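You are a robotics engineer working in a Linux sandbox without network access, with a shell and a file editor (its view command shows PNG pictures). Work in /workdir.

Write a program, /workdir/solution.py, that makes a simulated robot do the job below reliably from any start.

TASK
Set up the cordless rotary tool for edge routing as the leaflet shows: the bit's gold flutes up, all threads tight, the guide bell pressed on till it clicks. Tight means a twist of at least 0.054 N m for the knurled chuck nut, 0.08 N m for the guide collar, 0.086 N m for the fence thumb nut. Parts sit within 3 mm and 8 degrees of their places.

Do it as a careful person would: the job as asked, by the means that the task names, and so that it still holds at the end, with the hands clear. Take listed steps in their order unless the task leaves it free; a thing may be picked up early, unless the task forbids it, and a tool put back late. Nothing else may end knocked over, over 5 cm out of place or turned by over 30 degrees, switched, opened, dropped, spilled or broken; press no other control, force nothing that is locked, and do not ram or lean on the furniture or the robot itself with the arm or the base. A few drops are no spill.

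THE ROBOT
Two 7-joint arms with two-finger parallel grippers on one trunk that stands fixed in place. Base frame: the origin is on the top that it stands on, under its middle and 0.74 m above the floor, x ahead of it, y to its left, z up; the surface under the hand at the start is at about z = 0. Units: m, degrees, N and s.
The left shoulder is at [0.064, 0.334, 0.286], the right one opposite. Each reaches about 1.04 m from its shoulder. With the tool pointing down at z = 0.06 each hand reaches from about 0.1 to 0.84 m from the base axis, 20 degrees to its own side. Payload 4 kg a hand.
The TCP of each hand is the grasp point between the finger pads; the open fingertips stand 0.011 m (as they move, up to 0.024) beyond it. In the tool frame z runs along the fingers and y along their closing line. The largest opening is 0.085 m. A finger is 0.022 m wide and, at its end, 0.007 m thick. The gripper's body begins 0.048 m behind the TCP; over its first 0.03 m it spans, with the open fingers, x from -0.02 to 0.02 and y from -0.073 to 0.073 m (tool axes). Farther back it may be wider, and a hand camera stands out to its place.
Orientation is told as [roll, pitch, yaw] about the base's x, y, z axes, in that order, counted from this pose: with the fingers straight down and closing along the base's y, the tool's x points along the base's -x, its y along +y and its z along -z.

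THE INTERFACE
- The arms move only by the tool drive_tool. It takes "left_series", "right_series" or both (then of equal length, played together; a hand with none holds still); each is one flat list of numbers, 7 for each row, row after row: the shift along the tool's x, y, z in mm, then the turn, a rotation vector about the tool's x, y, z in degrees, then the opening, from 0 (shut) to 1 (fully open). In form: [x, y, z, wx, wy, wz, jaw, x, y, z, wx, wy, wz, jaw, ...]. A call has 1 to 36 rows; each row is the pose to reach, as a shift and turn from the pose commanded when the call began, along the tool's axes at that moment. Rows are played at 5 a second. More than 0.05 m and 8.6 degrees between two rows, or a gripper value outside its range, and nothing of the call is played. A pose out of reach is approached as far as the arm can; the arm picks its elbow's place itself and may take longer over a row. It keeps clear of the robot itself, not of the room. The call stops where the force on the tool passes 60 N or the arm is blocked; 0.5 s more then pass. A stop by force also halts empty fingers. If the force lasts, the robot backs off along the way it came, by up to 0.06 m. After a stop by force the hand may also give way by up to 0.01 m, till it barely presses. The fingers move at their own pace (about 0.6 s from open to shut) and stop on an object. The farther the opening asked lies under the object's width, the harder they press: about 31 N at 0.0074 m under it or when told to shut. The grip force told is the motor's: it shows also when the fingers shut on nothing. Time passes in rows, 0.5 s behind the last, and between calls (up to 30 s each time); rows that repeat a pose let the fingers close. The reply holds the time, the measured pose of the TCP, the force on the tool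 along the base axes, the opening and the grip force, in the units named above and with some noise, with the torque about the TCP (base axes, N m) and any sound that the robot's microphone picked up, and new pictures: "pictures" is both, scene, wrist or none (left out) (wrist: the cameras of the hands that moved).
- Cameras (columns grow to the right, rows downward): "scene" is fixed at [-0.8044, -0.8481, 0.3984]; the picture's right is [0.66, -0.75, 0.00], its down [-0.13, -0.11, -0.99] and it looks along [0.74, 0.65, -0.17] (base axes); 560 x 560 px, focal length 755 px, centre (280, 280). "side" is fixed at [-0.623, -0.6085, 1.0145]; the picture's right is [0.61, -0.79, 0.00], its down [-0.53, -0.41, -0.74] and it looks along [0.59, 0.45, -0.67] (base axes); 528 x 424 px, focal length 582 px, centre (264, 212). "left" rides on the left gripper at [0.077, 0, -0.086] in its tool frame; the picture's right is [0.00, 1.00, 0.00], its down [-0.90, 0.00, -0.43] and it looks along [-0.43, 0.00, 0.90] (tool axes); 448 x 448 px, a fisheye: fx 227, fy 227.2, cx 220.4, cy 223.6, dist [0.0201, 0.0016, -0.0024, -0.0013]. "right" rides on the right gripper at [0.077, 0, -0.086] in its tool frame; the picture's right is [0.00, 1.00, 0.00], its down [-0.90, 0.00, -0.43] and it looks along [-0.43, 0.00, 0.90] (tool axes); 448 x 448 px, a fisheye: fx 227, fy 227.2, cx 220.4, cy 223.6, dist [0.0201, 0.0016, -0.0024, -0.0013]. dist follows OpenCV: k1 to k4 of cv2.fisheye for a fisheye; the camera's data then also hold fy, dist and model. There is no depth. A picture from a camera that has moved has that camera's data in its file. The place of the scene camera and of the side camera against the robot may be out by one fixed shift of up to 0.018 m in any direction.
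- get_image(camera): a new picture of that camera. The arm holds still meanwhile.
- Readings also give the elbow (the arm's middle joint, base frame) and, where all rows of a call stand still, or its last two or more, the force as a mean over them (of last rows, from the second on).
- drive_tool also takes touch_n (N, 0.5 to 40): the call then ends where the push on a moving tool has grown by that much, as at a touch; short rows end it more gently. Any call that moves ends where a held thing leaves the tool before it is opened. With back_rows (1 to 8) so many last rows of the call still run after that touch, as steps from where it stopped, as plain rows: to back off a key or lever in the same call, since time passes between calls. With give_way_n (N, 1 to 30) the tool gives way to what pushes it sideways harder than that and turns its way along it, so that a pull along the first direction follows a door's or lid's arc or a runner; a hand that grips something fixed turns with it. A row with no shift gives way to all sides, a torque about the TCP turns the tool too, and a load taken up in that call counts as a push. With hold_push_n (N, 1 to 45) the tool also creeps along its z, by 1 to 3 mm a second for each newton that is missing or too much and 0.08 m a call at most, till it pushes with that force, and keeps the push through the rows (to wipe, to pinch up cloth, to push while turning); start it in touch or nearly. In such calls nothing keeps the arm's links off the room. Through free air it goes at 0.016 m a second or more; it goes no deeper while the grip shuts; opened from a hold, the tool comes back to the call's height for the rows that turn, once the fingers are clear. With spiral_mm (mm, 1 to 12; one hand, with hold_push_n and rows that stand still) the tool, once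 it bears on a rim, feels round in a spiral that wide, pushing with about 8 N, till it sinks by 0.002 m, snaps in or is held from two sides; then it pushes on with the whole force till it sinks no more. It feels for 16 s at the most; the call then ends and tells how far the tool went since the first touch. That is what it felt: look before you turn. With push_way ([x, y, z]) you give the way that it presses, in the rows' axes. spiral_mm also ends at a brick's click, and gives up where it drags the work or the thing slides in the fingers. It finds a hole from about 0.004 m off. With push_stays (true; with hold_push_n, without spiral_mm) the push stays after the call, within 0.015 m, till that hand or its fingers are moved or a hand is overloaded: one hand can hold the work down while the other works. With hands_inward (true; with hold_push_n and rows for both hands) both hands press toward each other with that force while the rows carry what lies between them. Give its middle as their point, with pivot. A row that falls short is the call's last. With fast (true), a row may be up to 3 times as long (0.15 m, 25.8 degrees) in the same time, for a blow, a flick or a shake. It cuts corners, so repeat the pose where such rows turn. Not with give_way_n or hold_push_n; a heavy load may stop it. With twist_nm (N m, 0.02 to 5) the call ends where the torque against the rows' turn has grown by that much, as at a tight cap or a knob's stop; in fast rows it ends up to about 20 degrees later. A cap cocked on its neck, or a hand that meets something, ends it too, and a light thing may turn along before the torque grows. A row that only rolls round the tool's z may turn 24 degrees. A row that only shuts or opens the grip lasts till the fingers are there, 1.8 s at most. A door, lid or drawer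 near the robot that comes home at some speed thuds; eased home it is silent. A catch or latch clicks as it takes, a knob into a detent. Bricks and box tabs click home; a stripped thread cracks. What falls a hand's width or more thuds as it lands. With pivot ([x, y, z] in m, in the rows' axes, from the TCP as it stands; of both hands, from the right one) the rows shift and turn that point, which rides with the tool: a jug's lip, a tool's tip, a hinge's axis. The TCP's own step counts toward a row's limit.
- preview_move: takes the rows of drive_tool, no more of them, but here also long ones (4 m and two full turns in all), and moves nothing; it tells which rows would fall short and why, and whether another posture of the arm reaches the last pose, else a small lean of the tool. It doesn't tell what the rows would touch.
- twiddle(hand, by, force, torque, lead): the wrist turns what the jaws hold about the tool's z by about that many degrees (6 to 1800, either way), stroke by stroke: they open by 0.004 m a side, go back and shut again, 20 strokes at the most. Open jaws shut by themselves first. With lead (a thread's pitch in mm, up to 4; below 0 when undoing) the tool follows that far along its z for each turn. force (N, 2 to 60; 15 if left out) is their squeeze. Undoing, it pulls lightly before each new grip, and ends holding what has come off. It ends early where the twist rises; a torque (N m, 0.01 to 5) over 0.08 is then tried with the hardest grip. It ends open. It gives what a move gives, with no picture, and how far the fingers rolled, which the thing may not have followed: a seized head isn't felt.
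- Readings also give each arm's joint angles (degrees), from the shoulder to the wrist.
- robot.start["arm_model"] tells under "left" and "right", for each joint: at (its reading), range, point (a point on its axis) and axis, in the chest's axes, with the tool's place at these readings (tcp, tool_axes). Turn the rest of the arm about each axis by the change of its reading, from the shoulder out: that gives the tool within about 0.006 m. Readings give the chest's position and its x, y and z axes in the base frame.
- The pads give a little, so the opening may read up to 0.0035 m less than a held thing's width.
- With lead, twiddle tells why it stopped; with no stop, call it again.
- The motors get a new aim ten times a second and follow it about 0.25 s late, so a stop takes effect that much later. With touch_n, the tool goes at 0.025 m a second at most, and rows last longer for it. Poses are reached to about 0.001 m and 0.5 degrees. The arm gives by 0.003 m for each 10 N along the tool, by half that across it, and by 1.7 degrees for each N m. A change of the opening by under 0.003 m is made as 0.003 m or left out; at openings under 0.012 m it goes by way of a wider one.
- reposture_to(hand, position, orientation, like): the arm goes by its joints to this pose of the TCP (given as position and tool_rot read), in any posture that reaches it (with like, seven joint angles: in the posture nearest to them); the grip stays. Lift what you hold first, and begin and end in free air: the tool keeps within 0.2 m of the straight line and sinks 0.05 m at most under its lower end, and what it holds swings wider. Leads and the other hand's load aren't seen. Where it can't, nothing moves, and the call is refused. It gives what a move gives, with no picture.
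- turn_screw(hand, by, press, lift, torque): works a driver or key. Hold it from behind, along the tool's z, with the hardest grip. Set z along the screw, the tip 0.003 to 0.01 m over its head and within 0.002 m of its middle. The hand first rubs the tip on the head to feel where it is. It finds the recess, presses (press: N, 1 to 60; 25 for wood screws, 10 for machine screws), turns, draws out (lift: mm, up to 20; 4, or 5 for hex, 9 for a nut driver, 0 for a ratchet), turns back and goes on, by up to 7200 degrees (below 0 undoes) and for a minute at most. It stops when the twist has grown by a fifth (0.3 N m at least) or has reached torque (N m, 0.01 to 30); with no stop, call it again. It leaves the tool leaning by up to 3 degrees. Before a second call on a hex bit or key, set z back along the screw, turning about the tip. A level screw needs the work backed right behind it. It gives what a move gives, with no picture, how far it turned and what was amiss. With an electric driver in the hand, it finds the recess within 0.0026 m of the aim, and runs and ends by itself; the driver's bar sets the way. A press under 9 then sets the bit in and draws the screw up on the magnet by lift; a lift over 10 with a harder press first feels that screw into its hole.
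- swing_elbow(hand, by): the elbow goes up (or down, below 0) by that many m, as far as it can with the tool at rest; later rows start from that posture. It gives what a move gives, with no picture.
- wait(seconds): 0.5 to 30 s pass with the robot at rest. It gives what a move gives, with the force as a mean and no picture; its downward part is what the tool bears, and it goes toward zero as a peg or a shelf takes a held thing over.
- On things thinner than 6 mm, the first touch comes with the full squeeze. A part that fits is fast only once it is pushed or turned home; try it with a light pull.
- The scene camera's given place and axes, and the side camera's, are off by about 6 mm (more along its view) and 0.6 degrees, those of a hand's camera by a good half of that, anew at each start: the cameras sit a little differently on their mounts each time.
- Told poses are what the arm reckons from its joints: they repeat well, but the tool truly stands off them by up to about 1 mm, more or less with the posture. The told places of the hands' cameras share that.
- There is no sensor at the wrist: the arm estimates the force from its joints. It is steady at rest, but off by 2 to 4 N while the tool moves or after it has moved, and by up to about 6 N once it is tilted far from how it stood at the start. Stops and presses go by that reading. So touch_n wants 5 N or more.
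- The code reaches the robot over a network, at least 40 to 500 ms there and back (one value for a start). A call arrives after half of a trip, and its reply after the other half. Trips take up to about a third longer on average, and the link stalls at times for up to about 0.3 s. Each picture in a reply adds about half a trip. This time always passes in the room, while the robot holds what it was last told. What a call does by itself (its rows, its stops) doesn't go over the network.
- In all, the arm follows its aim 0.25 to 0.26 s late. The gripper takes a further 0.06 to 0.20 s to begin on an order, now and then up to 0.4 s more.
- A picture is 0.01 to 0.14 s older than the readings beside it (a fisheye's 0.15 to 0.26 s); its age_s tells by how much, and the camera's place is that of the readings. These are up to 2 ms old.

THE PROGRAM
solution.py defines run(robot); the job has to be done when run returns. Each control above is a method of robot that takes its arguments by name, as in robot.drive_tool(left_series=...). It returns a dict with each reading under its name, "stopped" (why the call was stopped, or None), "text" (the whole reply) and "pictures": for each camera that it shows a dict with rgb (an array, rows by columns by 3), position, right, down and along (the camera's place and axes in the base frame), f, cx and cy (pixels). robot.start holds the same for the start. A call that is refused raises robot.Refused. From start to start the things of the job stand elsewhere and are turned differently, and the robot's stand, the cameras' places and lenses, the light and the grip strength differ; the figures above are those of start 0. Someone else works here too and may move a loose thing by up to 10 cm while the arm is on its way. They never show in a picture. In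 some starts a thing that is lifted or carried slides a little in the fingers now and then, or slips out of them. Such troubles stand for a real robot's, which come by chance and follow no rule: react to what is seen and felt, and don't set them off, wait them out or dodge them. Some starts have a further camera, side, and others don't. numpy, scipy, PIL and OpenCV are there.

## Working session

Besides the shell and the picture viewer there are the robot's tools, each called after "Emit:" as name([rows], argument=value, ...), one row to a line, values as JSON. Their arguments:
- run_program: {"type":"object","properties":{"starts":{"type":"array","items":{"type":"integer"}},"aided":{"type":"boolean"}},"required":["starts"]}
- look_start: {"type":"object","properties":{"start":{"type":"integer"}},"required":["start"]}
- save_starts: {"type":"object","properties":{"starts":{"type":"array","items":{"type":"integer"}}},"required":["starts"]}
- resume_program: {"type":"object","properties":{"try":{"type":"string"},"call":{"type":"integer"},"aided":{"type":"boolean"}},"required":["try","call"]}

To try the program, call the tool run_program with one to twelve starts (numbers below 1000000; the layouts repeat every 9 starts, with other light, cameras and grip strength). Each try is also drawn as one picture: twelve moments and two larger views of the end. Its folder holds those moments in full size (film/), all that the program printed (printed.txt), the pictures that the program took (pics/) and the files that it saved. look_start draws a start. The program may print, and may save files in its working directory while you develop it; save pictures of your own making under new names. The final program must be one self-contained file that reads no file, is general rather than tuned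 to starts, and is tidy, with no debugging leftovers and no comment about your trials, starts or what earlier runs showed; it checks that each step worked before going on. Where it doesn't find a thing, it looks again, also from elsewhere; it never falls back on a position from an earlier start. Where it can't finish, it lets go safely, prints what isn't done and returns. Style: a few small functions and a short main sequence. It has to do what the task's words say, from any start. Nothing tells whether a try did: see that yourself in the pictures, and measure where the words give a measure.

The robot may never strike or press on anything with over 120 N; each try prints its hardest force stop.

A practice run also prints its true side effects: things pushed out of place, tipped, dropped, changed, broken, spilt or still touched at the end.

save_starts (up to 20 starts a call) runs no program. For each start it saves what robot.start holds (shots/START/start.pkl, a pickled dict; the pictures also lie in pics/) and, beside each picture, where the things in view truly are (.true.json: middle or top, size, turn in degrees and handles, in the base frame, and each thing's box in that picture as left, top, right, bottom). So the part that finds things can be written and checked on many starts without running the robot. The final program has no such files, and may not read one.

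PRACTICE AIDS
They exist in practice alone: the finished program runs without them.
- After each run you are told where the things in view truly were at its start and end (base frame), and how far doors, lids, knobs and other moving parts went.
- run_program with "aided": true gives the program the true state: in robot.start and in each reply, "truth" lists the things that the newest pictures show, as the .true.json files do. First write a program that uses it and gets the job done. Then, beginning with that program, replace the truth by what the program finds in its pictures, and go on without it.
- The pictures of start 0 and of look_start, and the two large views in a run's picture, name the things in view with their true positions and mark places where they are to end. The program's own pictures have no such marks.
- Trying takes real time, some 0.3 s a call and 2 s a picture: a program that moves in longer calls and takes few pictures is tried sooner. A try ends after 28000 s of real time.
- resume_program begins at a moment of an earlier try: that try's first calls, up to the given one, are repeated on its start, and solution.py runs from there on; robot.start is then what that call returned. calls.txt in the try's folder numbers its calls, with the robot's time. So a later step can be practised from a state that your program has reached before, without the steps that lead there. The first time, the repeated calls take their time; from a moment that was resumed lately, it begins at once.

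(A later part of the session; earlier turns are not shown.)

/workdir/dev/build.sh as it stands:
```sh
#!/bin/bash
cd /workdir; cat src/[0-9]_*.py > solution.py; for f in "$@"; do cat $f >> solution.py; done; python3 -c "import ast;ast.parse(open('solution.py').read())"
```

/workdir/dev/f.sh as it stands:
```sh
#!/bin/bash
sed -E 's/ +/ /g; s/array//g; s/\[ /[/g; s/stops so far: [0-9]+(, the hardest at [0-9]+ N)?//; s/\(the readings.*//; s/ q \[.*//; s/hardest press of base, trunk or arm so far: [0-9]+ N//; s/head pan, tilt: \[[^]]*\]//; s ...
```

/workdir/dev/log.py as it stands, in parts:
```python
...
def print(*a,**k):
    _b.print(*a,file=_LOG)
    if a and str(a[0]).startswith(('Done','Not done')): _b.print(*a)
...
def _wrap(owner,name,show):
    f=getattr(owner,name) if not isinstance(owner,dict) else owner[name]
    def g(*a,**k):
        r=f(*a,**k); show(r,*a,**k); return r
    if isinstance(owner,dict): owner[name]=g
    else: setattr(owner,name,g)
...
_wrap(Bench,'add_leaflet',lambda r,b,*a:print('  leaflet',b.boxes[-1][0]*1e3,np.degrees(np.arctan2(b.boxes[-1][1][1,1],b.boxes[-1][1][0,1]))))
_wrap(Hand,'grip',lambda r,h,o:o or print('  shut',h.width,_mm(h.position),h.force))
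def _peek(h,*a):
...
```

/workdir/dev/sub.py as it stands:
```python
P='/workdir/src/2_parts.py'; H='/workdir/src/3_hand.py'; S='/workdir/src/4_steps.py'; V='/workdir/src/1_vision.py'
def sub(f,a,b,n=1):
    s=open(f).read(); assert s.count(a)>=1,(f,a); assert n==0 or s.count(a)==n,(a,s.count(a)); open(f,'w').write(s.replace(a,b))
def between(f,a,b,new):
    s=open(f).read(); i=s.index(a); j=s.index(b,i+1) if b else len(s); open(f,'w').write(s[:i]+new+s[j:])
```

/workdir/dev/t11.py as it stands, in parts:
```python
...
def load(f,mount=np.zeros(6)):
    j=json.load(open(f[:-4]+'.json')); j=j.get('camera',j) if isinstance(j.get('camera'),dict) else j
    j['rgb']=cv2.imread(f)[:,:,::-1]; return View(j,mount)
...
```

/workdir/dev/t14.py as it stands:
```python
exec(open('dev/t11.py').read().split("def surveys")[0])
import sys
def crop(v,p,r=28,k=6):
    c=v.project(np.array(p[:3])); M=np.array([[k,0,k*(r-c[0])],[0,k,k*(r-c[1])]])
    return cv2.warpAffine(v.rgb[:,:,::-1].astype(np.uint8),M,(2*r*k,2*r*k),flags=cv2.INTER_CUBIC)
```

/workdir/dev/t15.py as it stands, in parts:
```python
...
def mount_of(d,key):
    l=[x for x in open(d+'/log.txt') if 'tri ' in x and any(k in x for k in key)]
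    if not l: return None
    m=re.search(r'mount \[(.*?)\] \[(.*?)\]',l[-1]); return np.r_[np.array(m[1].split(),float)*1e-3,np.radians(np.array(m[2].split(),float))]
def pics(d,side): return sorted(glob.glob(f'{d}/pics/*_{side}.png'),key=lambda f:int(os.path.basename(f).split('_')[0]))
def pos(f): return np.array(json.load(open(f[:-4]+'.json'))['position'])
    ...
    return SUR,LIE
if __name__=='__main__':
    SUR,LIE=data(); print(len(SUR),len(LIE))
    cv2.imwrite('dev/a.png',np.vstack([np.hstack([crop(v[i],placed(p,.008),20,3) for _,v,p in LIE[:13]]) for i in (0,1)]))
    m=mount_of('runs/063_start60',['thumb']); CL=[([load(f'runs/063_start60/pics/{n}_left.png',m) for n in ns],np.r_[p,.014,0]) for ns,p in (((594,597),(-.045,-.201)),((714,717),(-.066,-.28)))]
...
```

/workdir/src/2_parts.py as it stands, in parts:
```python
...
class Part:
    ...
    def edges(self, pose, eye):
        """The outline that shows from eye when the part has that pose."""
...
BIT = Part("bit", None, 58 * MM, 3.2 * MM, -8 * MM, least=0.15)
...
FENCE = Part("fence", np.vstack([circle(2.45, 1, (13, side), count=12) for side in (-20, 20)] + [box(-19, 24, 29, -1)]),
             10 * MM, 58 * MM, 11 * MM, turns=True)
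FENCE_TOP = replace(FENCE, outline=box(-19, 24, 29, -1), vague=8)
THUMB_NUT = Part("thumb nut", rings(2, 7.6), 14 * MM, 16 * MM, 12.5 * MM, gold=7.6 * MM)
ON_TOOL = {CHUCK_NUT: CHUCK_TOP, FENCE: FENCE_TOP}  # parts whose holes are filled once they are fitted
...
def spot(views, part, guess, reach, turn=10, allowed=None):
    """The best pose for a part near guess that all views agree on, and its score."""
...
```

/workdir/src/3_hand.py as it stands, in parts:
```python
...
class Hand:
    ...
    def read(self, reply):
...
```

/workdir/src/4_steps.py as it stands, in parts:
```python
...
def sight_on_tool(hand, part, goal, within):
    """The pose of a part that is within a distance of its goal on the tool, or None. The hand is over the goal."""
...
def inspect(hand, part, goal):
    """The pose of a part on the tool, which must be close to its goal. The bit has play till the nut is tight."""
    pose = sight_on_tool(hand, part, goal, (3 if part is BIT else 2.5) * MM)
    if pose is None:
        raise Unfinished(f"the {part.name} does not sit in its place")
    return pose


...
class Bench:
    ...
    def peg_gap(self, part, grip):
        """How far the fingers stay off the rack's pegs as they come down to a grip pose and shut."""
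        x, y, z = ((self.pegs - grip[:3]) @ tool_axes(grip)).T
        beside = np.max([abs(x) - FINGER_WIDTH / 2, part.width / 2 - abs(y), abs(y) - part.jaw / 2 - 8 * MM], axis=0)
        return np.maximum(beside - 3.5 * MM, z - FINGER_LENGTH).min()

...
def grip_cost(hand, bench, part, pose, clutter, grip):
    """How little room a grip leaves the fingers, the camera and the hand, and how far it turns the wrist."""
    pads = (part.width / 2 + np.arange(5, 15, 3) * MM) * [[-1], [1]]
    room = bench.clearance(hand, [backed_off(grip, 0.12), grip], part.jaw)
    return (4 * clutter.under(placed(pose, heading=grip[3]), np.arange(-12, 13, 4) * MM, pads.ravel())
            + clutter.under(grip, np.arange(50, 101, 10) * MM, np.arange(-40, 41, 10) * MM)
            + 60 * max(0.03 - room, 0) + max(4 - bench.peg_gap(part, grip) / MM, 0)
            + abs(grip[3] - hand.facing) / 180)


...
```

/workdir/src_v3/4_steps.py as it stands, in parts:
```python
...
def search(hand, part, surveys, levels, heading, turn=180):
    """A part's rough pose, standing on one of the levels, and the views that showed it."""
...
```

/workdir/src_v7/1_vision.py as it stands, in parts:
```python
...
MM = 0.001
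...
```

```bash
cd /workdir && grep -B4 -A5 "does not sit" runs/063_start67/log.txt | dev/f.sh 120; cat > /tmp/a.py <<'E'
exec(open('dev/t15.py').read().split("if __name__")[0])
out=[];ims=[]
for d in sorted(glob.glob('runs/057_start*')+glob.glob('runs/063_start*')):
    m=mount_of(d,['thumb']); fs=pics(d,'left')
    if m is None: continue
    P=np.array([pos(f) for f in fs])
    for l in open(d+'/log.txt'):
        k=re.search(r'shows #\d+ thumb nut (\w+) \[(.*?)\]',l)
        if k:
            p=np.array(k[2].split(),float)[:4]*[1e-3,1e-3,1e-3,1]
            if p[2]<0.03: continue
            c=[(spot([v],replace(THUMB_NUT,gold=0),p,.004)[1],v) for v in (load(fs[i],m) for i in np.where((abs(P[:,2]-p[2]-.098)<.004)&(abs(np.linalg.norm(P[:,:2]-p[:2],axis=1)-.077)<.003))[0])]
            if c:
                s,v=max(c,key=lambda x:x[0]); out.append((round(float(s),2),d[-2:],k[1][0],int(p[2]*1e3))); ims.append((s,crop(v,p,25,4)))
print(len(out),sorted(out)[:14]); ims.sort(key=lambda x:x[0]); cv2.imwrite('dev/a.png',np.hstack([x[1] for x in ims[:7]]))
E
timeout 500 python3 /tmp/a.py
```

```text
 ease [125.72 -33.77 225.09 -90.44 5.01] [125.8 -34.8 228.7]
 lower [-2.6, 0.4, 6.9] top [125.83 -33.14 217.01 -90.44]
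Trying again: the fence does not sit in its place.
== #503 t 835.8 real 1017
Step: first thumb nut
 spot #513 thumb nut 2 [7.99 -129.2 14 -90 ] 0.73
82 [(0.64, '67', 'T', 257), (0.66, '58', 'T', 257), (0.67, '48', 'T', 44), (0.67, '48', 'T', 257), (0.68, '58', 'T', 44), (0.69, '48', 'T', 258), (0.69, '51', 'T', 256), (0.69, '59', 'T', 257), (0.69, '63', 'F', 256), (0.69, '67', 'T', 44), (0.7, '56', 'T', 256), (0.7, '56', 'T', 257), (0.7, '63', 'T', 256), (0.71, '62', 'T', 257)]
```

View /workdir/dev/a.png

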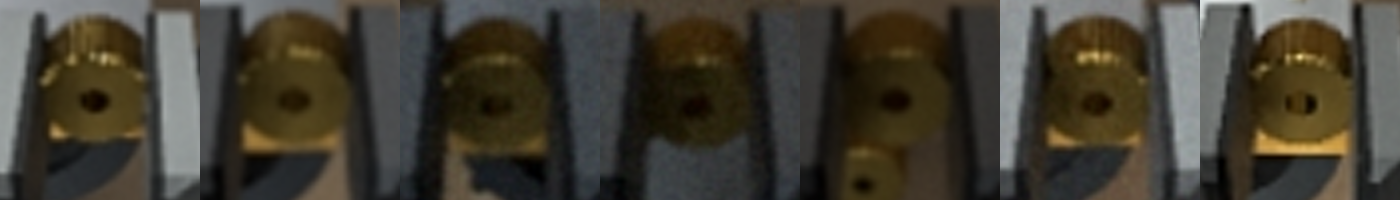

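```bash
cd /workdir && grep -B3 -A3 "does not sit" runs/063_start67/log.txt | sed -E 's/ mount.*each/ each/; s/ +/ /g' | cut -c1-200; python3 - <<'E'
exec(open('dev/sub.py').read())
sub(P,'12.5 * MM, gold=7.6 * MM)','12.5 * MM, least=0.52, gold=7.6 * MM)')
sub(S,'+ max(4 - bench.peg_gap(part, grip) / MM, 0)','+ 2 * max(4 - bench.peg_gap(part, grip) / MM, 0)')
a=open('dev/log.py').read()
a=a.replace("_wrap(Hand,'grip'","""import sys as _sys
def _score(r,v,p,g,*a,**k):
    f=_sys._getframe(2)
    if f.f_code.co_name=='sight':
        n=[]
        while f and len(n)<9: n.append(f.f_code.co_name); f=f.f_back
        print('    SCORE',p.name.replace(' ','_'),next((x for x in('check_hold','take','sight_on_tool','calibrate','pick') if x in n),'?'),'%.2f'%(r[1]-p.least))
_wrap(G,'spot',_score)
_wrap(Hand,'grip'""",1)
open('dev/log.py','w').write(a)
E
cat dev/f.sh; awk 'length>120{print FILENAME": "FNR}' src/*.py
```

```text
 lower [-2.6, 0.4, 6.9] top [125.83 -33.14 217.01 -90.44]
 tri fence [126.53 -34.39 217.22 -90.11] guess [125.83 -31.87 217.39 -90.44] each [126.36 -33.32 217.47 -90.12] [127.89 -37.12 220.15 -90. ]
 tri fence [126.56 -34.44 216.85 -90.32] guess [125.83 -31.87 217.39 -90.44] each [126.81 -36.96 218.1 -90.28] [126.53 -33.09 217.39 -90.22]
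Trying again: the fence does not sit in its place.
 tri fence [126.45 -34.18 217.36 -90.1 ] guess [125.83 -31.87 217.39 -90.44] each [126.48 -32.81 217.56 -90.22] [127.51 -36.9 219.79 -89.85]
 tri fence [126.54 -34.14 217.26 -90.19] guess [125.83 -31.87 217.39 -90.44] each [126.49 -32.99 217.31 -90.3 ] [127.79 -36.76 220.03 -89.98]
== #503 t 835.8 real 1017
#!/bin/bash
sed -E 's/ +/ /g; s/array//g; s/\[ /[/g; s/stops so far: [0-9]+(, the hardest at [0-9]+ N)?//; s/\(the readings.*//; s/ q \[.*//; s/hardest press of base, trunk or arm so far: [0-9]+ N//; s/head pan, tilt: \[[^]]*\]//; s/\. / /g; s/\.\]/]/g' | grep -v "w [0-9.]*[ |]*$\|cannot follow\|^ tri\|^ shows\|: touch$" | cut -c1-${1:-150}
```

```bash
cd /workdir && python3 - <<'E'
import glob,re,numpy as np,collections
D=collections.defaultdict(list)
for f in glob.glob('runs/057*/log.txt')+glob.glob('runs/063*/log.txt'):
    for l in open(f):
        k=re.search(r'(?:tri ([a-z ]+?)|(flutes)) \[(.*?)\] guess \[(.*?)\]',l)
        if k:
            p,g=np.array(k[3].split(),float),np.array(k[4].split(),float)
            if g[2]>150 and k[1]!='tool shaft': D[k[1] or k[2]].append((round(float(np.linalg.norm(p[:3]-g[:3])),1),round(float(p[2]-g[2]),1),round(float(p[3]-g[3]),1)))
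for n,v in D.items(): print(n,len(v),'median',np.median([x[0] for x in v]),sorted(v)[-6:],'dz',min(x[1] for x in v),max(x[1] for x in v),'turn',max(abs(x[2]) for x in v))
E
```

```text
collet 20 median 0.4 [(0.6, -0.4, 0.0), (0.6, 0.5, 0.0), (0.6, 0.6, 0.0), (0.8, -0.8, 0.0), (1.1, 1.0, 0.0), (1.1, 1.0, 0.0)] dz -0.8 1.0 turn 0.0
flutes 20 median 0.45 [(0.7, 0.0, 0.0), (0.7, 0.0, 0.0), (0.7, 0.0, 0.0), (0.7, 0.0, 0.0), (0.8, 0.0, 0.0), (0.9, 0.0, 0.0)] dz 0.0 0.0 turn 0.0
chuck nut 40 median 0.7 [(1.2, 0.0, 0.0), (1.3, -1.1, 0.0), (1.4, 0.0, 0.0), (1.4, 0.0, 0.0), (1.5, -0.0, 0.0), (1.6, -0.1, 0.0)] dz -1.1 0.4 turn 0.0
guide collar 20 median 0.45 [(0.5, 0.4, 0.0), (0.5, 0.4, 0.0), (0.6, -0.4, 0.0), (0.6, 0.4, 0.0), (0.7, -0.6, 0.0), (0.7, 0.5, 0.0)] dz -0.6 0.5 turn 0.0
guide bell 20 median 0.8 [(1.2, 1.0, -0.5), (1.2, 1.1, -0.8), (1.2, 1.1, 1.2), (1.3, 1.2, -0.0), (1.7, 1.4, -0.3), (1.7, 1.6, -0.6)] dz -0.0 1.6 turn 1.2
fence 23 median 1.3 [(1.9, 0.1, -0.2), (1.9, 0.1, -0.0), (2.4, -0.1, 0.2), (2.4, -0.0, 0.3), (2.6, -0.2, 0.3), (2.7, -0.5, 0.1)] dz -0.5 0.2 turn 0.6
thumb nut 39 median 0.7 [(1.1, -0.4, 0.0), (1.1, 0.7, 0.0), (1.2, -0.7, 0.0), (1.2, -0.4, 0.0), (1.2, 0.7, 0.0), (1.3, 0.1, 0.0)] dz -0.7 0.8 turn 0.0
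```

```bash
cd /workdir && python3 - <<'E'
exec(open('dev/sub.py').read())
sub(S,'''    """The pose of a part on the tool, which must be close to its goal. The bit has play till the nut is tight."""
    pose = sight_on_tool(hand, part, goal, (3 if part is BIT else 2.5) * MM)
''','''    """The pose of a part on the tool, which must be close to its goal. The bit has play, the fence vague edges."""
    pose = sight_on_tool(hand, part, goal, {BIT: 3, FENCE: 4}.get(part, 2.5) * MM)
''')
E
dev/build.sh dev/log.py; rm -rf src_v8; cp -r src src_v8
```

```text
(no output)
```

Emit:
run_program(starts=[69,70,71,72,73,74,75,76,77,78,79,80])

```text
start 69: the program ran to its end; ended at 1337 s after 662 calls; force stops 0; side effects: none; picture: runs/065_start69/film.png
truly, at the start (base frame, m): collet middle [0.155, 0.08, 0.023], turned -90.0 degrees; fluted trimming bit middle [0.155, 0.13, 0.041], turned -90.0 degrees; edge fence middle [0.16, -0.338, 0.009], turned -104.0 degrees; knurled chuck nut middle [0.164, 0.19, 0.023], turned -85.0 degrees; guide collar middle [0.01, 0.093, 0.017], turned -102.0 degrees; guide bell middle [0.227, -0.228, 0.036], turned -114.0 degrees; fence thumb nut middle [0.088, -0.151, 0.007], turned -123.0 degrees; fence thumb nut middle [-0.045, -0.201, 0.007], turned -107.0 degrees; sander leaflet middle [0.339, -0.65, 0.133], turned -90.0 degrees; edge guide leaflet middle [0.311, 0.096, 0.133], turned -86.0 degrees; worn sanding sleeve middle [0.125, -0.74, 0.117], turned -90.0 degrees; cordless rotary tool middle [0.125, -0.05, 0.087], turned -90.0 degrees
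truly, at the end (base frame, m): edge fence middle [0.124, -0.082, 0.215], turned -90.0 degrees; knurled chuck nut middle [0.125, -0.05, 0.169], turned -128.0 degrees; guide collar middle [0.125, -0.05, 0.158], turned -16.0 degrees; guide bell middle [0.125, -0.063, 0.189], turned -90.0 degrees; fence thumb nut middle [0.105, -0.095, 0.223], turned -123.0 degrees; fence thumb nut middle [0.145, -0.095, 0.223], turned -124.0 degrees; cordless rotary tool middle [0.125, -0.05, 0.087], turned -90.0 degrees; worn sanding sleeve middle [0.125, -0.74, 0.117], turned -90.0 degrees; edge guide leaflet middle [0.311, 0.096, 0.133], turned -86.0 degrees; new rubber drum middle [0.145, -0.91, 0.03], turned -90.0 degrees; sander leaflet middle [0.339, -0.65, 0.133], turned -90.0 degrees
Done: the tool is set up for edge routing.

start 70: the program ran to its end; ended at 618 s after 408 calls; force stops 20, the hardest at 60 N; side effects: none; picture: runs/065_start70/film.png
truly, at the start (base frame, m): collet middle [0.155, 0.08, 0.023], turned -90.0 degrees; fluted trimming bit middle [0.155, 0.13, 0.041], turned -90.0 degrees; edge fence middle [0.29, -0.298, 0.009], turned -112.0 degrees; knurled chuck nut middle [0.164, 0.167, 0.023], turned -89.0 degrees; guide collar middle [0.091, 0.151, 0.017], turned -86.0 degrees; guide bell middle [0.173, -0.202, 0.036], turned -92.0 degrees; fence thumb nut middle [0.058, -0.183, 0.007], turned -91.0 degrees; fence thumb nut middle [0.024, -0.252, 0.007], turned -70.0 degrees; edge guide leaflet middle [0.313, 0.085, 0.133], turned -82.0 degrees; sander leaflet middle [0.339, -0.65, 0.133], turned -90.0 degrees; scrap tray middle [0.115, -0.52, 0.015], turned -90.0 degrees; cordless rotary tool middle [0.125, -0.05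, 0.087], turned -90.0 degrees
truly, at the end (base frame, m): fluted trimming bit middle [0.155, 0.13, 0.041], turned -90.0 degrees; edge fence middle [0.29, -0.298, 0.009], turned -112.0 degrees; knurled chuck nut middle [0.164, 0.167, 0.023], turned -89.0 degrees; guide collar middle [0.091, 0.151, 0.017], turned -86.0 degrees; guide bell middle [0.173, -0.202, 0.036], turned -92.0 degrees; fence thumb nut middle [0.058, -0.183, 0.007], turned -91.0 degrees; fence thumb nut middle [0.024, -0.252, 0.007], turned -70.0 degrees; edge guide leaflet middle [0.313, 0.085, 0.133], turned -82.0 degrees; cordless rotary tool middle [0.125, -0.05, 0.087], turned -90.0 degrees; blue t-shirt middle [0.064, 0.567, 0.032], its own corners (two of the hem, then the upper outer ends) [[0.059, 0.646, 0.001], [0.069, 0.574, 0.001], [-0.034, 0.517, 0.001], [0.141, 0.622, 0.001]], the middle of its top edge [0.042, 0.483, 0.005], 20% lying open
Not done: collet, and the steps after it (the right hand could not get to its place).

start 71: the program ran to its end; ended at 1278 s after 611 calls; force stops 0; side effects: none; picture: runs/065_start71/film.png
truly, at the start (base frame, m): collet middle [0.155, 0.08, 0.023], turned -90.0 degrees; fluted trimming bit middle [0.155, 0.13, 0.041], turned -90.0 degrees; edge fence middle [0.28, -0.203, 0.009], turned -76.0 degrees; knurled chuck nut middle [0.148, 0.156, 0.023], turned -91.0 degrees; guide collar middle [0.055, 0.103, 0.017], turned -70.0 degrees; guide bell middle [0.178, -0.221, 0.036], turned -92.0 degrees; fence thumb nut middle [0.093, -0.186, 0.007], turned -108.0 degrees; fence thumb nut middle [-0.025, -0.122, 0.007], turned -112.0 degrees; edge guide leaflet middle [0.303, 0.159, 0.133], turned -96.0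 degrees; cordless rotary tool middle [0.125, -0.05, 0.087], turned -90.0 degrees
truly, at the end (base frame, m): fluted trimming bit middle [0.125, -0.05, 0.183], turned -89.0 degrees; edge fence middle [0.126, -0.082, 0.215], turned -90.0 degrees; knurled chuck nut middle [0.125, -0.05, 0.169], turned 28.0 degrees; guide collar middle [0.125, -0.05, 0.158], turned 6.0 degrees; guide bell middle [0.125, -0.064, 0.189], turned -89.0 degrees; fence thumb nut middle [0.146, -0.095, 0.223], turned -169.0 degrees; fence thumb nut middle [0.106, -0.095, 0.223], turned -131.0 degrees; cordless rotary tool middle [0.125, -0.05, 0.087], turned -89.0 degrees; worn sanding sleeve middle [0.125, -0.74, 0.117], turned -90.0 degrees; edge guide leaflet middle [0.303, 0.159, 0.133], turned -96.0 degrees; new rubber drum middle [0.145, -0.91, 0.03], turned -90.0 degrees; sander leaflet middle [0.339, -0.65, 0.133], turned -90.0 degrees
Done: the tool is set up for edge routing.

start 72: the program ran to its end; ended at 1391 s after 575 calls; force stops 0; side effects: none; picture: runs/065_start72/film.png
truly, at the start (base frame, m): collet middle [0.155, 0.08, 0.023], turned -90.0 degrees; fluted trimming bit middle [0.155, 0.13, 0.041], turned -90.0 degrees; edge fence middle [0.3, -0.306, 0.009], turned -117.0 degrees; knurled chuck nut middle [0.166, 0.168, 0.023], turned -89.0 degrees; guide collar middle [0.065, 0.132, 0.017], turned -57.0 degrees; guide bell middle [0.162, -0.203, 0.036], turned -87.0 degrees; fence thumb nut middle [0.037, -0.115, 0.007], turned -107.0 degrees; fence thumb nut middle [0.08, -0.207, 0.007], turned -65.0 degrees; edge guide leaflet middle [0.311, 0.076, 0.133], turned -97.0 degrees; cordless rotary tool middle [0.125, -0.05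, 0.087], turned -90.0 degrees; sander leaflet middle [0.339, -0.65, 0.133], turned -90.0 degrees
truly, at the end (base frame, m): fluted trimming bit middle [0.125, -0.05, 0.183], turned -75.0 degrees; edge fence middle [0.125, -0.082, 0.215], turned -90.0 degrees; knurled chuck nut middle [0.125, -0.05, 0.169], turned -43.0 degrees; guide collar middle [0.125, -0.05, 0.158], turned -87.0 degrees; guide bell middle [0.125, -0.064, 0.189], turned -90.0 degrees; fence thumb nut middle [0.105, -0.095, 0.223], turned -82.0 degrees; fence thumb nut middle [0.145, -0.095, 0.223], turned 132.0 degrees; cordless rotary tool middle [0.125, -0.05, 0.087], turned -89.0 degrees; worn sanding sleeve middle [0.125, -0.74, 0.117], turned -90.0 degrees; edge guide leaflet middle [0.311, 0.076, 0.133], turned -97.0 degrees; new rubber drum middle [0.145, -0.91, 0.03], turned -90.0 degrees; sander leaflet middle [0.339, -0.65, 0.133], turned -90.0 degrees
Done: the tool is set up for edge routing.

start 73: the program ran to its end; ended at 1362 s after 607 calls; force stops 0; side effects: none; picture: runs/065_start73/film.png
truly, at the start (base frame, m): collet middle [0.155, 0.08, 0.023], turned -90.0 degrees; fluted trimming bit middle [0.155, 0.13, 0.041], turned -90.0 degrees; edge fence middle [0.268, -0.243, 0.009], turned -59.0 degrees; knurled chuck nut middle [0.163, 0.188, 0.023], turned -95.0 degrees; guide collar middle [0.079, 0.12, 0.017], turned -119.0 degrees; guide bell middle [0.17, -0.224, 0.036], turned -68.0 degrees; fence thumb nut middle [0.081, -0.196, 0.007], turned -103.0 degrees; fence thumb nut middle [0.027, -0.14, 0.007], turned -103.0 degrees; edge guide leaflet middle [0.341, 0.105, 0.133], turned -88.0 degrees; cordless rotary tool middle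 [0.125, -0.05, 0.087], turned -90.0 degrees; sander leaflet middle [0.339, -0.65, 0.133], turned -90.0 degrees
truly, at the end (base frame, m): fluted trimming bit middle [0.124, -0.05, 0.183], turned -83.0 degrees; edge fence middle [0.125, -0.081, 0.215], turned -91.0 degrees; knurled chuck nut middle [0.125, -0.05, 0.169], turned -141.0 degrees; guide collar middle [0.125, -0.05, 0.158], turned -150.0 degrees; guide bell middle [0.124, -0.063, 0.189], turned -91.0 degrees; fence thumb nut middle [0.144, -0.095, 0.223], turned -175.0 degrees; fence thumb nut middle [0.104, -0.094, 0.223], turned -85.0 degrees; cordless rotary tool middle [0.125, -0.05, 0.087], turned -90.0 degrees; edge guide leaflet middle [0.341, 0.105, 0.133], turned -88.0 degrees; new rubber drum middle [0.145, -0.91, 0.03], turned -90.0 degrees; sander leaflet middle [0.339, -0.65, 0.133], turned -90.0 degrees
Done: the tool is set up for edge routing.

start 74: the program ran to its end; ended at 1409 s after 679 calls; force stops 0; side effects: none; picture: runs/065_start74/film.png
truly, at the start (base frame, m): collet middle [0.155, 0.08, 0.023], turned -90.0 degrees; fluted trimming bit middle [0.155, 0.13, 0.041], turned -90.0 degrees; edge fence middle [0.26, -0.335, 0.009], turned -70.0 degrees; knurled chuck nut middle [0.153, 0.165, 0.023], turned -100.0 degrees; guide collar middle [0.029, 0.106, 0.017], turned -91.0 degrees; guide bell middle [0.272, -0.203, 0.036], turned -94.0 degrees; fence thumb nut middle [0.129, -0.213, 0.007], turned -98.0 degrees; fence thumb nut middle [-0.03, -0.251, 0.007], turned -72.0 degrees; edge guide leaflet middle [0.301, 0.15, 0.133], turned -93.0 degrees; cordless rotary tool middle [0.125, -0.05, 0.087], turned -90.0 degrees; sander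 leaflet middle [0.339, -0.65, 0.133], turned -90.0 degrees
truly, at the end (base frame, m): edge fence middle [0.125, -0.081, 0.215], turned -90.0 degrees; knurled chuck nut middle [0.125, -0.05, 0.169], turned 7.0 degrees; guide collar middle [0.125, -0.05, 0.158], turned -17.0 degrees; guide bell middle [0.125, -0.063, 0.189], turned -90.0 degrees; fence thumb nut middle [0.105, -0.095, 0.223], turned 120.0 degrees; fence thumb nut middle [0.145, -0.095, 0.223], turned -47.0 degrees; cordless rotary tool middle [0.125, -0.05, 0.087], turned -89.0 degrees; worn sanding sleeve middle [0.125, -0.74, 0.117], turned -90.0 degrees; edge guide leaflet middle [0.301, 0.15, 0.133], turned -93.0 degrees; new rubber drum middle [0.145, -0.91, 0.03], turned -90.0 degrees; sander leaflet middle [0.339, -0.65, 0.133], turned -90.0 degrees
Done: the tool is set up for edge routing.

start 75: the program ran to its end; ended at 1391 s after 612 calls; force stops 0; side effects: none; picture: runs/065_start75/film.png
truly, at the start (base frame, m): collet middle [0.155, 0.08, 0.023], turned -90.0 degrees; fluted trimming bit middle [0.155, 0.13, 0.041], turned -90.0 degrees; edge fence middle [0.266, -0.3, 0.009], turned -76.0 degrees; knurled chuck nut middle [0.161, 0.157, 0.023], turned -94.0 degrees; guide collar middle [0.064, 0.118, 0.017], turned -86.0 degrees; guide bell middle [0.132, -0.179, 0.036], turned -94.0 degrees; fence thumb nut middle [0.058, -0.206, 0.007], turned -110.0 degrees; fence thumb nut middle [-0.011, -0.187, 0.007], turned -78.0 degrees; sander leaflet middle [0.339, -0.65, 0.133], turned -90.0 degrees; edge guide leaflet middle [0.295, 0.155, 0.133], turned -91.0 degrees; cordless rotary tool middle [0.125, -0.05, 0.087], turned -90.0 degrees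; worn sanding sleeve middle [0.125, -0.74, 0.117], turned -90.0 degrees
truly, at the end (base frame, m): edge fence middle [0.125, -0.081, 0.215], turned -90.0 degrees; knurled chuck nut middle [0.125, -0.05, 0.169], turned -33.0 degrees; guide collar middle [0.125, -0.05, 0.158], turned -26.0 degrees; guide bell middle [0.124, -0.063, 0.189], turned -91.0 degrees; fence thumb nut middle [0.104, -0.095, 0.223], turned 6.0 degrees; fence thumb nut middle [0.144, -0.095, 0.223], turned -70.0 degrees; cordless rotary tool middle [0.125, -0.05, 0.087], turned -90.0 degrees; edge guide leaflet middle [0.295, 0.155, 0.133], turned -91.0 degrees; new rubber drum middle [0.145, -0.91, 0.03], turned -90.0 degrees; sander leaflet middle [0.339, -0.65, 0.133], turned -90.0 degrees
Done: the tool is set up for edge routing.

start 76: the program ran to its end; ended at 1337 s after 585 calls; force stops 0; side effects: none; picture: runs/065_start76/film.png
truly, at the start (base frame, m): collet middle [0.155, 0.13, 0.023], turned -90.0 degrees; fluted trimming bit middle [0.155, 0.18, 0.041], turned -90.0 degrees; edge fence middle [0.256, -0.209, 0.009], turned -95.0 degrees; knurled chuck nut middle [0.141, 0.235, 0.023], turned -90.0 degrees; guide collar middle [0.034, 0.123, 0.017], turned -96.0 degrees; guide bell middle [0.15, -0.155, 0.036], turned -111.0 degrees; fence thumb nut middle [0.008, -0.13, 0.007], turned -103.0 degrees; fence thumb nut middle [0.014, -0.088, 0.007], turned -81.0 degrees; edge guide leaflet middle [0.333, 0.119, 0.133], turned -91.0 degrees; cordless rotary tool middle [0.125, 0.0, 0.087], turned -90.0 degrees
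truly, at the end (base frame, m): fluted trimming bit middle [0.125, 0.0, 0.183], turned -85.0 degrees; edge fence middle [0.126, -0.032, 0.215], turned -89.0 degrees; knurled chuck nut middle [0.125, 0.0, 0.169], turned -109.0 degrees; guide collar middle [0.125, 0.0, 0.158], turned -50.0 degrees; guide bell middle [0.125, -0.014, 0.189], turned -88.0 degrees; fence thumb nut middle [0.146, -0.045, 0.223], turned -132.0 degrees; fence thumb nut middle [0.106, -0.046, 0.223], turned -104.0 degrees; cordless rotary tool middle [0.125, 0.0, 0.087], turned -89.0 degrees; worn sanding sleeve middle [0.125, -0.69, 0.117], turned -90.0 degrees; edge guide leaflet middle [0.333, 0.119, 0.133], turned -91.0 degrees; new rubber drum middle [0.145, -0.86, 0.03], turned -90.0 degrees
Done: the tool is set up for edge routing.

start 77: the program ran to its end; ended at 1526 s after 622 calls; force stops 0; side effects: none; picture: runs/065_start77/film.png
truly, at the start (base frame, m): collet middle [0.155, 0.08, 0.023], turned -90.0 degrees; fluted trimming bit middle [0.155, 0.13, 0.041], turned -90.0 degrees; edge fence middle [0.228, -0.331, 0.009], turned -72.0 degrees; knurled chuck nut middle [0.165, 0.177, 0.023], turned -88.0 degrees; guide collar middle [0.087, 0.149, 0.017], turned -114.0 degrees; guide bell middle [0.211, -0.179, 0.036], turned -99.0 degrees; fence thumb nut middle [0.012, -0.135, 0.007], turned -110.0 degrees; fence thumb nut middle [0.05, -0.111, 0.007], turned -95.0 degrees; edge guide leaflet middle [0.307, 0.139, 0.133], turned -85.0 degrees; cordless rotary tool middle [0.125, -0.05, 0.087], turned -90.0 degrees; sander leaflet middle [0.339, -0.65, 0.133], turned -90.0 degrees
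truly, at the end (base frame, m): edge fence middle [0.124, -0.083, 0.215], turned -91.0 degrees; knurled chuck nut middle [0.125, -0.05, 0.169], turned -71.0 degrees; guide collar middle [0.125, -0.05, 0.158], turned -114.0 degrees; guide bell middle [0.125, -0.064, 0.189], turned -90.0 degrees; fence thumb nut middle [0.145, -0.095, 0.223], turned -129.0 degrees; fence thumb nut middle [0.105, -0.095, 0.223], turned -129.0 degrees; cordless rotary tool middle [0.125, -0.05, 0.087], turned -90.0 degrees; edge guide leaflet middle [0.307, 0.139, 0.133], turned -85.0 degrees; new rubber drum middle [0.145, -0.91, 0.03], turned -90.0 degrees; sander leaflet middle [0.339, -0.65, 0.133], turned -90.0 degrees
Done: the tool is set up for edge routing.

start 78: the program ran to its end; ended at 1935 s after 1086 calls; force stops 0; side effects: eg tool tipped; picture: runs/065_start78/film.png
truly, at the start (base frame, m): collet middle [0.155, 0.08, 0.023], turned -90.0 degrees; fluted trimming bit middle [0.155, 0.13, 0.041], turned -90.0 degrees; edge fence middle [0.16, -0.338, 0.009], turned -104.0 degrees; knurled chuck nut middle [0.164, 0.19, 0.023], turned -85.0 degrees; guide collar middle [0.01, 0.093, 0.017], turned -103.0 degrees; guide bell middle [0.227, -0.228, 0.036], turned -114.0 degrees; fence thumb nut middle [0.088, -0.151, 0.007], turned -123.0 degrees; fence thumb nut middle [-0.045, -0.201, 0.007], turned -107.0 degrees; sander leaflet middle [0.339, -0.65, 0.133], turned -90.0 degrees; edge guide leaflet middle [0.311, 0.096, 0.133], turned -87.0 degrees; cordless rotary tool middle [0.125, -0.05, 0.087], turned -90.0 degrees; worn sanding sleeve middle [0.125, -0.74, 0.117], turned -90.0 degrees; scrap tray middle [0.115, -0.52, 0.015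], turned -90.0 degrees
truly, at the end (base frame, m): fluted trimming bit middle [0.186, -0.103, 0.048], turned -48.0 degrees; edge fence middle [0.222, -0.11, 0.038], turned -45.0 degrees; knurled chuck nut middle [0.167, -0.12, 0.045], turned 120.0 degrees; guide collar middle [0.159, -0.127, 0.044], turned 100.0 degrees; guide bell middle [0.191, -0.115, 0.042], turned -45.0 degrees; fence thumb nut middle [0.233, -0.104, 0.016], turned -45.0 degrees; fence thumb nut middle [0.004, -0.054, 0.007], turned -75.0 degrees; worn sanding sleeve middle [0.125, -0.74, 0.117], turned -90.0 degrees; cordless rotary tool middle [0.106, -0.174, 0.034], turned -48.0 degrees; new rubber drum middle [0.145, -0.91, 0.03], turned -90.0 degrees; edge guide leaflet middle [0.317, 0.098, 0.133], turned -85.0 degrees; sander leaflet middle [0.339, -0.65, 0.133], turned -90.0 degrees
Not done: second thumb nut, and the steps after it (the thumb nut could not be put in its place).

start 79: the program ran to its end; ended at 1391 s after 622 calls; force stops 0; side effects: none; picture: runs/065_start79/film.png
truly, at the start (base frame, m): collet middle [0.155, 0.08, 0.023], turned -90.0 degrees; fluted trimming bit middle [0.155, 0.13, 0.041], turned -90.0 degrees; edge fence middle [0.29, -0.298, 0.009], turned -112.0 degrees; knurled chuck nut middle [0.164, 0.167, 0.023], turned -89.0 degrees; guide collar middle [0.091, 0.151, 0.017], turned -86.0 degrees; guide bell middle [0.173, -0.202, 0.036], turned -92.0 degrees; fence thumb nut middle [0.058, -0.183, 0.007], turned -91.0 degrees; fence thumb nut middle [0.024, -0.252, 0.007], turned -70.0 degrees; edge guide leaflet middle [0.313, 0.085, 0.133], turned -82.0 degrees; cordless rotary tool middle [0.125, -0.05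, 0.087], turned -90.0 degrees
truly, at the end (base frame, m): fluted trimming bit middle [0.125, -0.05, 0.183], turned -100.0 degrees; edge fence middle [0.125, -0.082, 0.215], turned -89.0 degrees; knurled chuck nut middle [0.125, -0.05, 0.169], turned -43.0 degrees; guide collar middle [0.125, -0.05, 0.158], turned -86.0 degrees; guide bell middle [0.125, -0.064, 0.189], turned -89.0 degrees; fence thumb nut middle [0.146, -0.095, 0.223], turned -45.0 degrees; fence thumb nut middle [0.106, -0.095, 0.223], turned -64.0 degrees; cordless rotary tool middle [0.125, -0.05, 0.087], turned -89.0 degrees; worn sanding sleeve middle [0.125, -0.74, 0.117], turned -90.0 degrees; edge guide leaflet middle [0.313, 0.085, 0.133], turned -82.0 degrees; new rubber drum middle [0.145, -0.91, 0.03], turned -90.0 degrees; sander leaflet middle [0.339, -0.65, 0.133], turned -90.0 degrees
Done: the tool is set up for edge routing.

start 80: the program ran to its end; ended at 1352 s after 660 calls; force stops 0; side effects: none; picture: runs/065_start80/film.png
truly, at the start (base frame, m): collet middle [0.155, 0.08, 0.023], turned -90.0 degrees; fluted trimming bit middle [0.155, 0.13, 0.041], turned -90.0 degrees; edge fence middle [0.28, -0.203, 0.009], turned -76.0 degrees; knurled chuck nut middle [0.148, 0.156, 0.023], turned -91.0 degrees; guide collar middle [0.055, 0.103, 0.017], turned -70.0 degrees; guide bell middle [0.178, -0.221, 0.036], turned -92.0 degrees; fence thumb nut middle [0.093, -0.186, 0.007], turned -108.0 degrees; fence thumb nut middle [-0.025, -0.122, 0.007], turned -112.0 degrees; edge guide leaflet middle [0.303, 0.159, 0.133], turned -96.0 degrees; cordless rotary tool middle [0.125, -0.05, 0.087], turned -90.0 degrees
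truly, at the end (base frame, m): fluted trimming bit middle [0.125, -0.05, 0.183], turned -131.0 degrees; edge fence middle [0.125, -0.082, 0.215], turned -89.0 degrees; guide collar middle [0.125, -0.05, 0.158], turned 9.0 degrees; guide bell middle [0.125, -0.063, 0.189], turned -90.0 degrees; fence thumb nut middle [0.105, -0.095, 0.223], turned -174.0 degrees; fence thumb nut middle [0.145, -0.095, 0.223], turned -128.0 degrees; cordless rotary tool middle [0.125, -0.05, 0.087], turned -90.0 degrees; worn sanding sleeve middle [0.125, -0.74, 0.117], turned -90.0 degrees; edge guide leaflet middle [0.303, 0.159, 0.133], turned -96.0 degrees; new rubber drum middle [0.145, -0.91, 0.03], turned -90.0 degrees; sander leaflet middle [0.339, -0.65, 0.133], turned -90.0 degrees
Done: the tool is set up for edge routing.
```

```bash
cd /workdir && ls && wc -l src/* && cat dev/sum2.sh dev/f.sh dev/build.sh && dev/sum2.sh 065 | head -100
```

```text
dev
log.txt
pics
runs
shots
solution.py
src
src_v1
src_v2
src_v3
src_v4
src_v5
src_v6
src_v7
src_v8
start0
  264 src/1_vision.py
  218 src/2_parts.py
  257 src/3_hand.py
  769 src/4_steps.py
 1508 total
#!/bin/bash
# sum2.sh 046 [width]: trouble lines of each start
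for d in /workdir/runs/$1_*; do echo "-- ${d##*/}"; grep "DROP\|Trying\|Done\|Not done\|Traceback\|Error\|leant\|passed its limit\|  hold .* \(90\|52\|78\) \|free place\|TRUE moved.*tilt [1-9][0-9]" $d/log.txt | /workdir/dev/f.sh 400 | sed -E 's/^ ?DROP #([0-9]+) (.*) leg (.) from.*/DROP#\1 \2 L\3/; s/Trying again: //; s/ TRUE moved [a-z ]+//; s/ yaw [-0-9.]+//; s/ hold [a-z ]+ ([0-9]+) .* lean ([-0-9]+).*/hold\1:\2/; s/ free place (#[0-9]+).*/aside\1/; s/the [a-z ]+ slipped out of the fingers./slip/; s/.*! (#[0-9]+).*(leant|passed its limit at [0-9]+).*/!\1 \2/' | uniq | tr '\n' ';' | cut -c1-${2:-600}; echo; done
#!/bin/bash
sed -E 's/ +/ /g; s/array//g; s/\[ /[/g; s/stops so far: [0-9]+(, the hardest at [0-9]+ N)?//; s/\(the readings.*//; s/ q \[.*//; s/hardest press of base, trunk or arm so far: [0-9]+ N//; s/head pan, tilt: \[[^]]*\]//; s/\. / /g; s/\.\]/]/g' | grep -v "w [0-9.]*[ |]*$\|cannot follow\|^ tri\|^ shows\|: touch$" | cut -c1-${1:-150}
#!/bin/bash
cd /workdir; cat src/[0-9]_*.py > solution.py; for f in "$@"; do cat $f >> solution.py; done; python3 -c "import ast;ast.parse(open('solution.py').read())"
-- 065_start69
aside#421;aside#581;Done: the tool is set up for edge routing.;

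-- 065_start70
!#74 passed its limit at 60;!#80 passed its limit at 60;!#94 passed its limit at 60;slip;!#130 passed its limit at 60;!#131 passed its limit at 60;!#137 passed its limit at 60;!#138 passed its limit at 60;slip;the fingers missed the collet.;the views of the collet disagree.;!#245 passed its limit at 60;slip;the collet has been moved.;!#312 passed its limit at 60;slip;!#350 passed its limit at 60;!#355 passed its limit at 60;the fingers missed the collet.;!#393 passed its limit at 60;!#394 passed its limit at 60;!#395 passed its limit at 60;!#396 passed its limit at 60;the right hand could not 

-- 065_start71
something is in the way beside the chuck nut.;Done: the tool is set up for edge routing.;

-- 065_start72
Done: the tool is set up for edge routing.;

-- 065_start73
the fence is not where it should be.;Done: the tool is set up for edge routing.;

-- 065_start74
the fence has been moved.;aside#531;Done: the tool is set up for edge routing.;

-- 065_start75
Done: the tool is set up for edge routing.;

-- 065_start76
Done: the tool is set up for edge routing.;

-- 065_start77
aside#547;Done: the tool is set up for edge routing.;

-- 065_start78
aside#447;slip;aside#649;slip;the thumb nut is not where it should be.;the thumb nut is where the hand cannot get at it.;Not done: second thumb nut, and the steps after it (the thumb nut could not be put in its place).;

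-- 065_start79
aside#470;Done: the tool is set up for edge routing.;

-- 065_start80
Done: the tool is set up for edge routing.;
```

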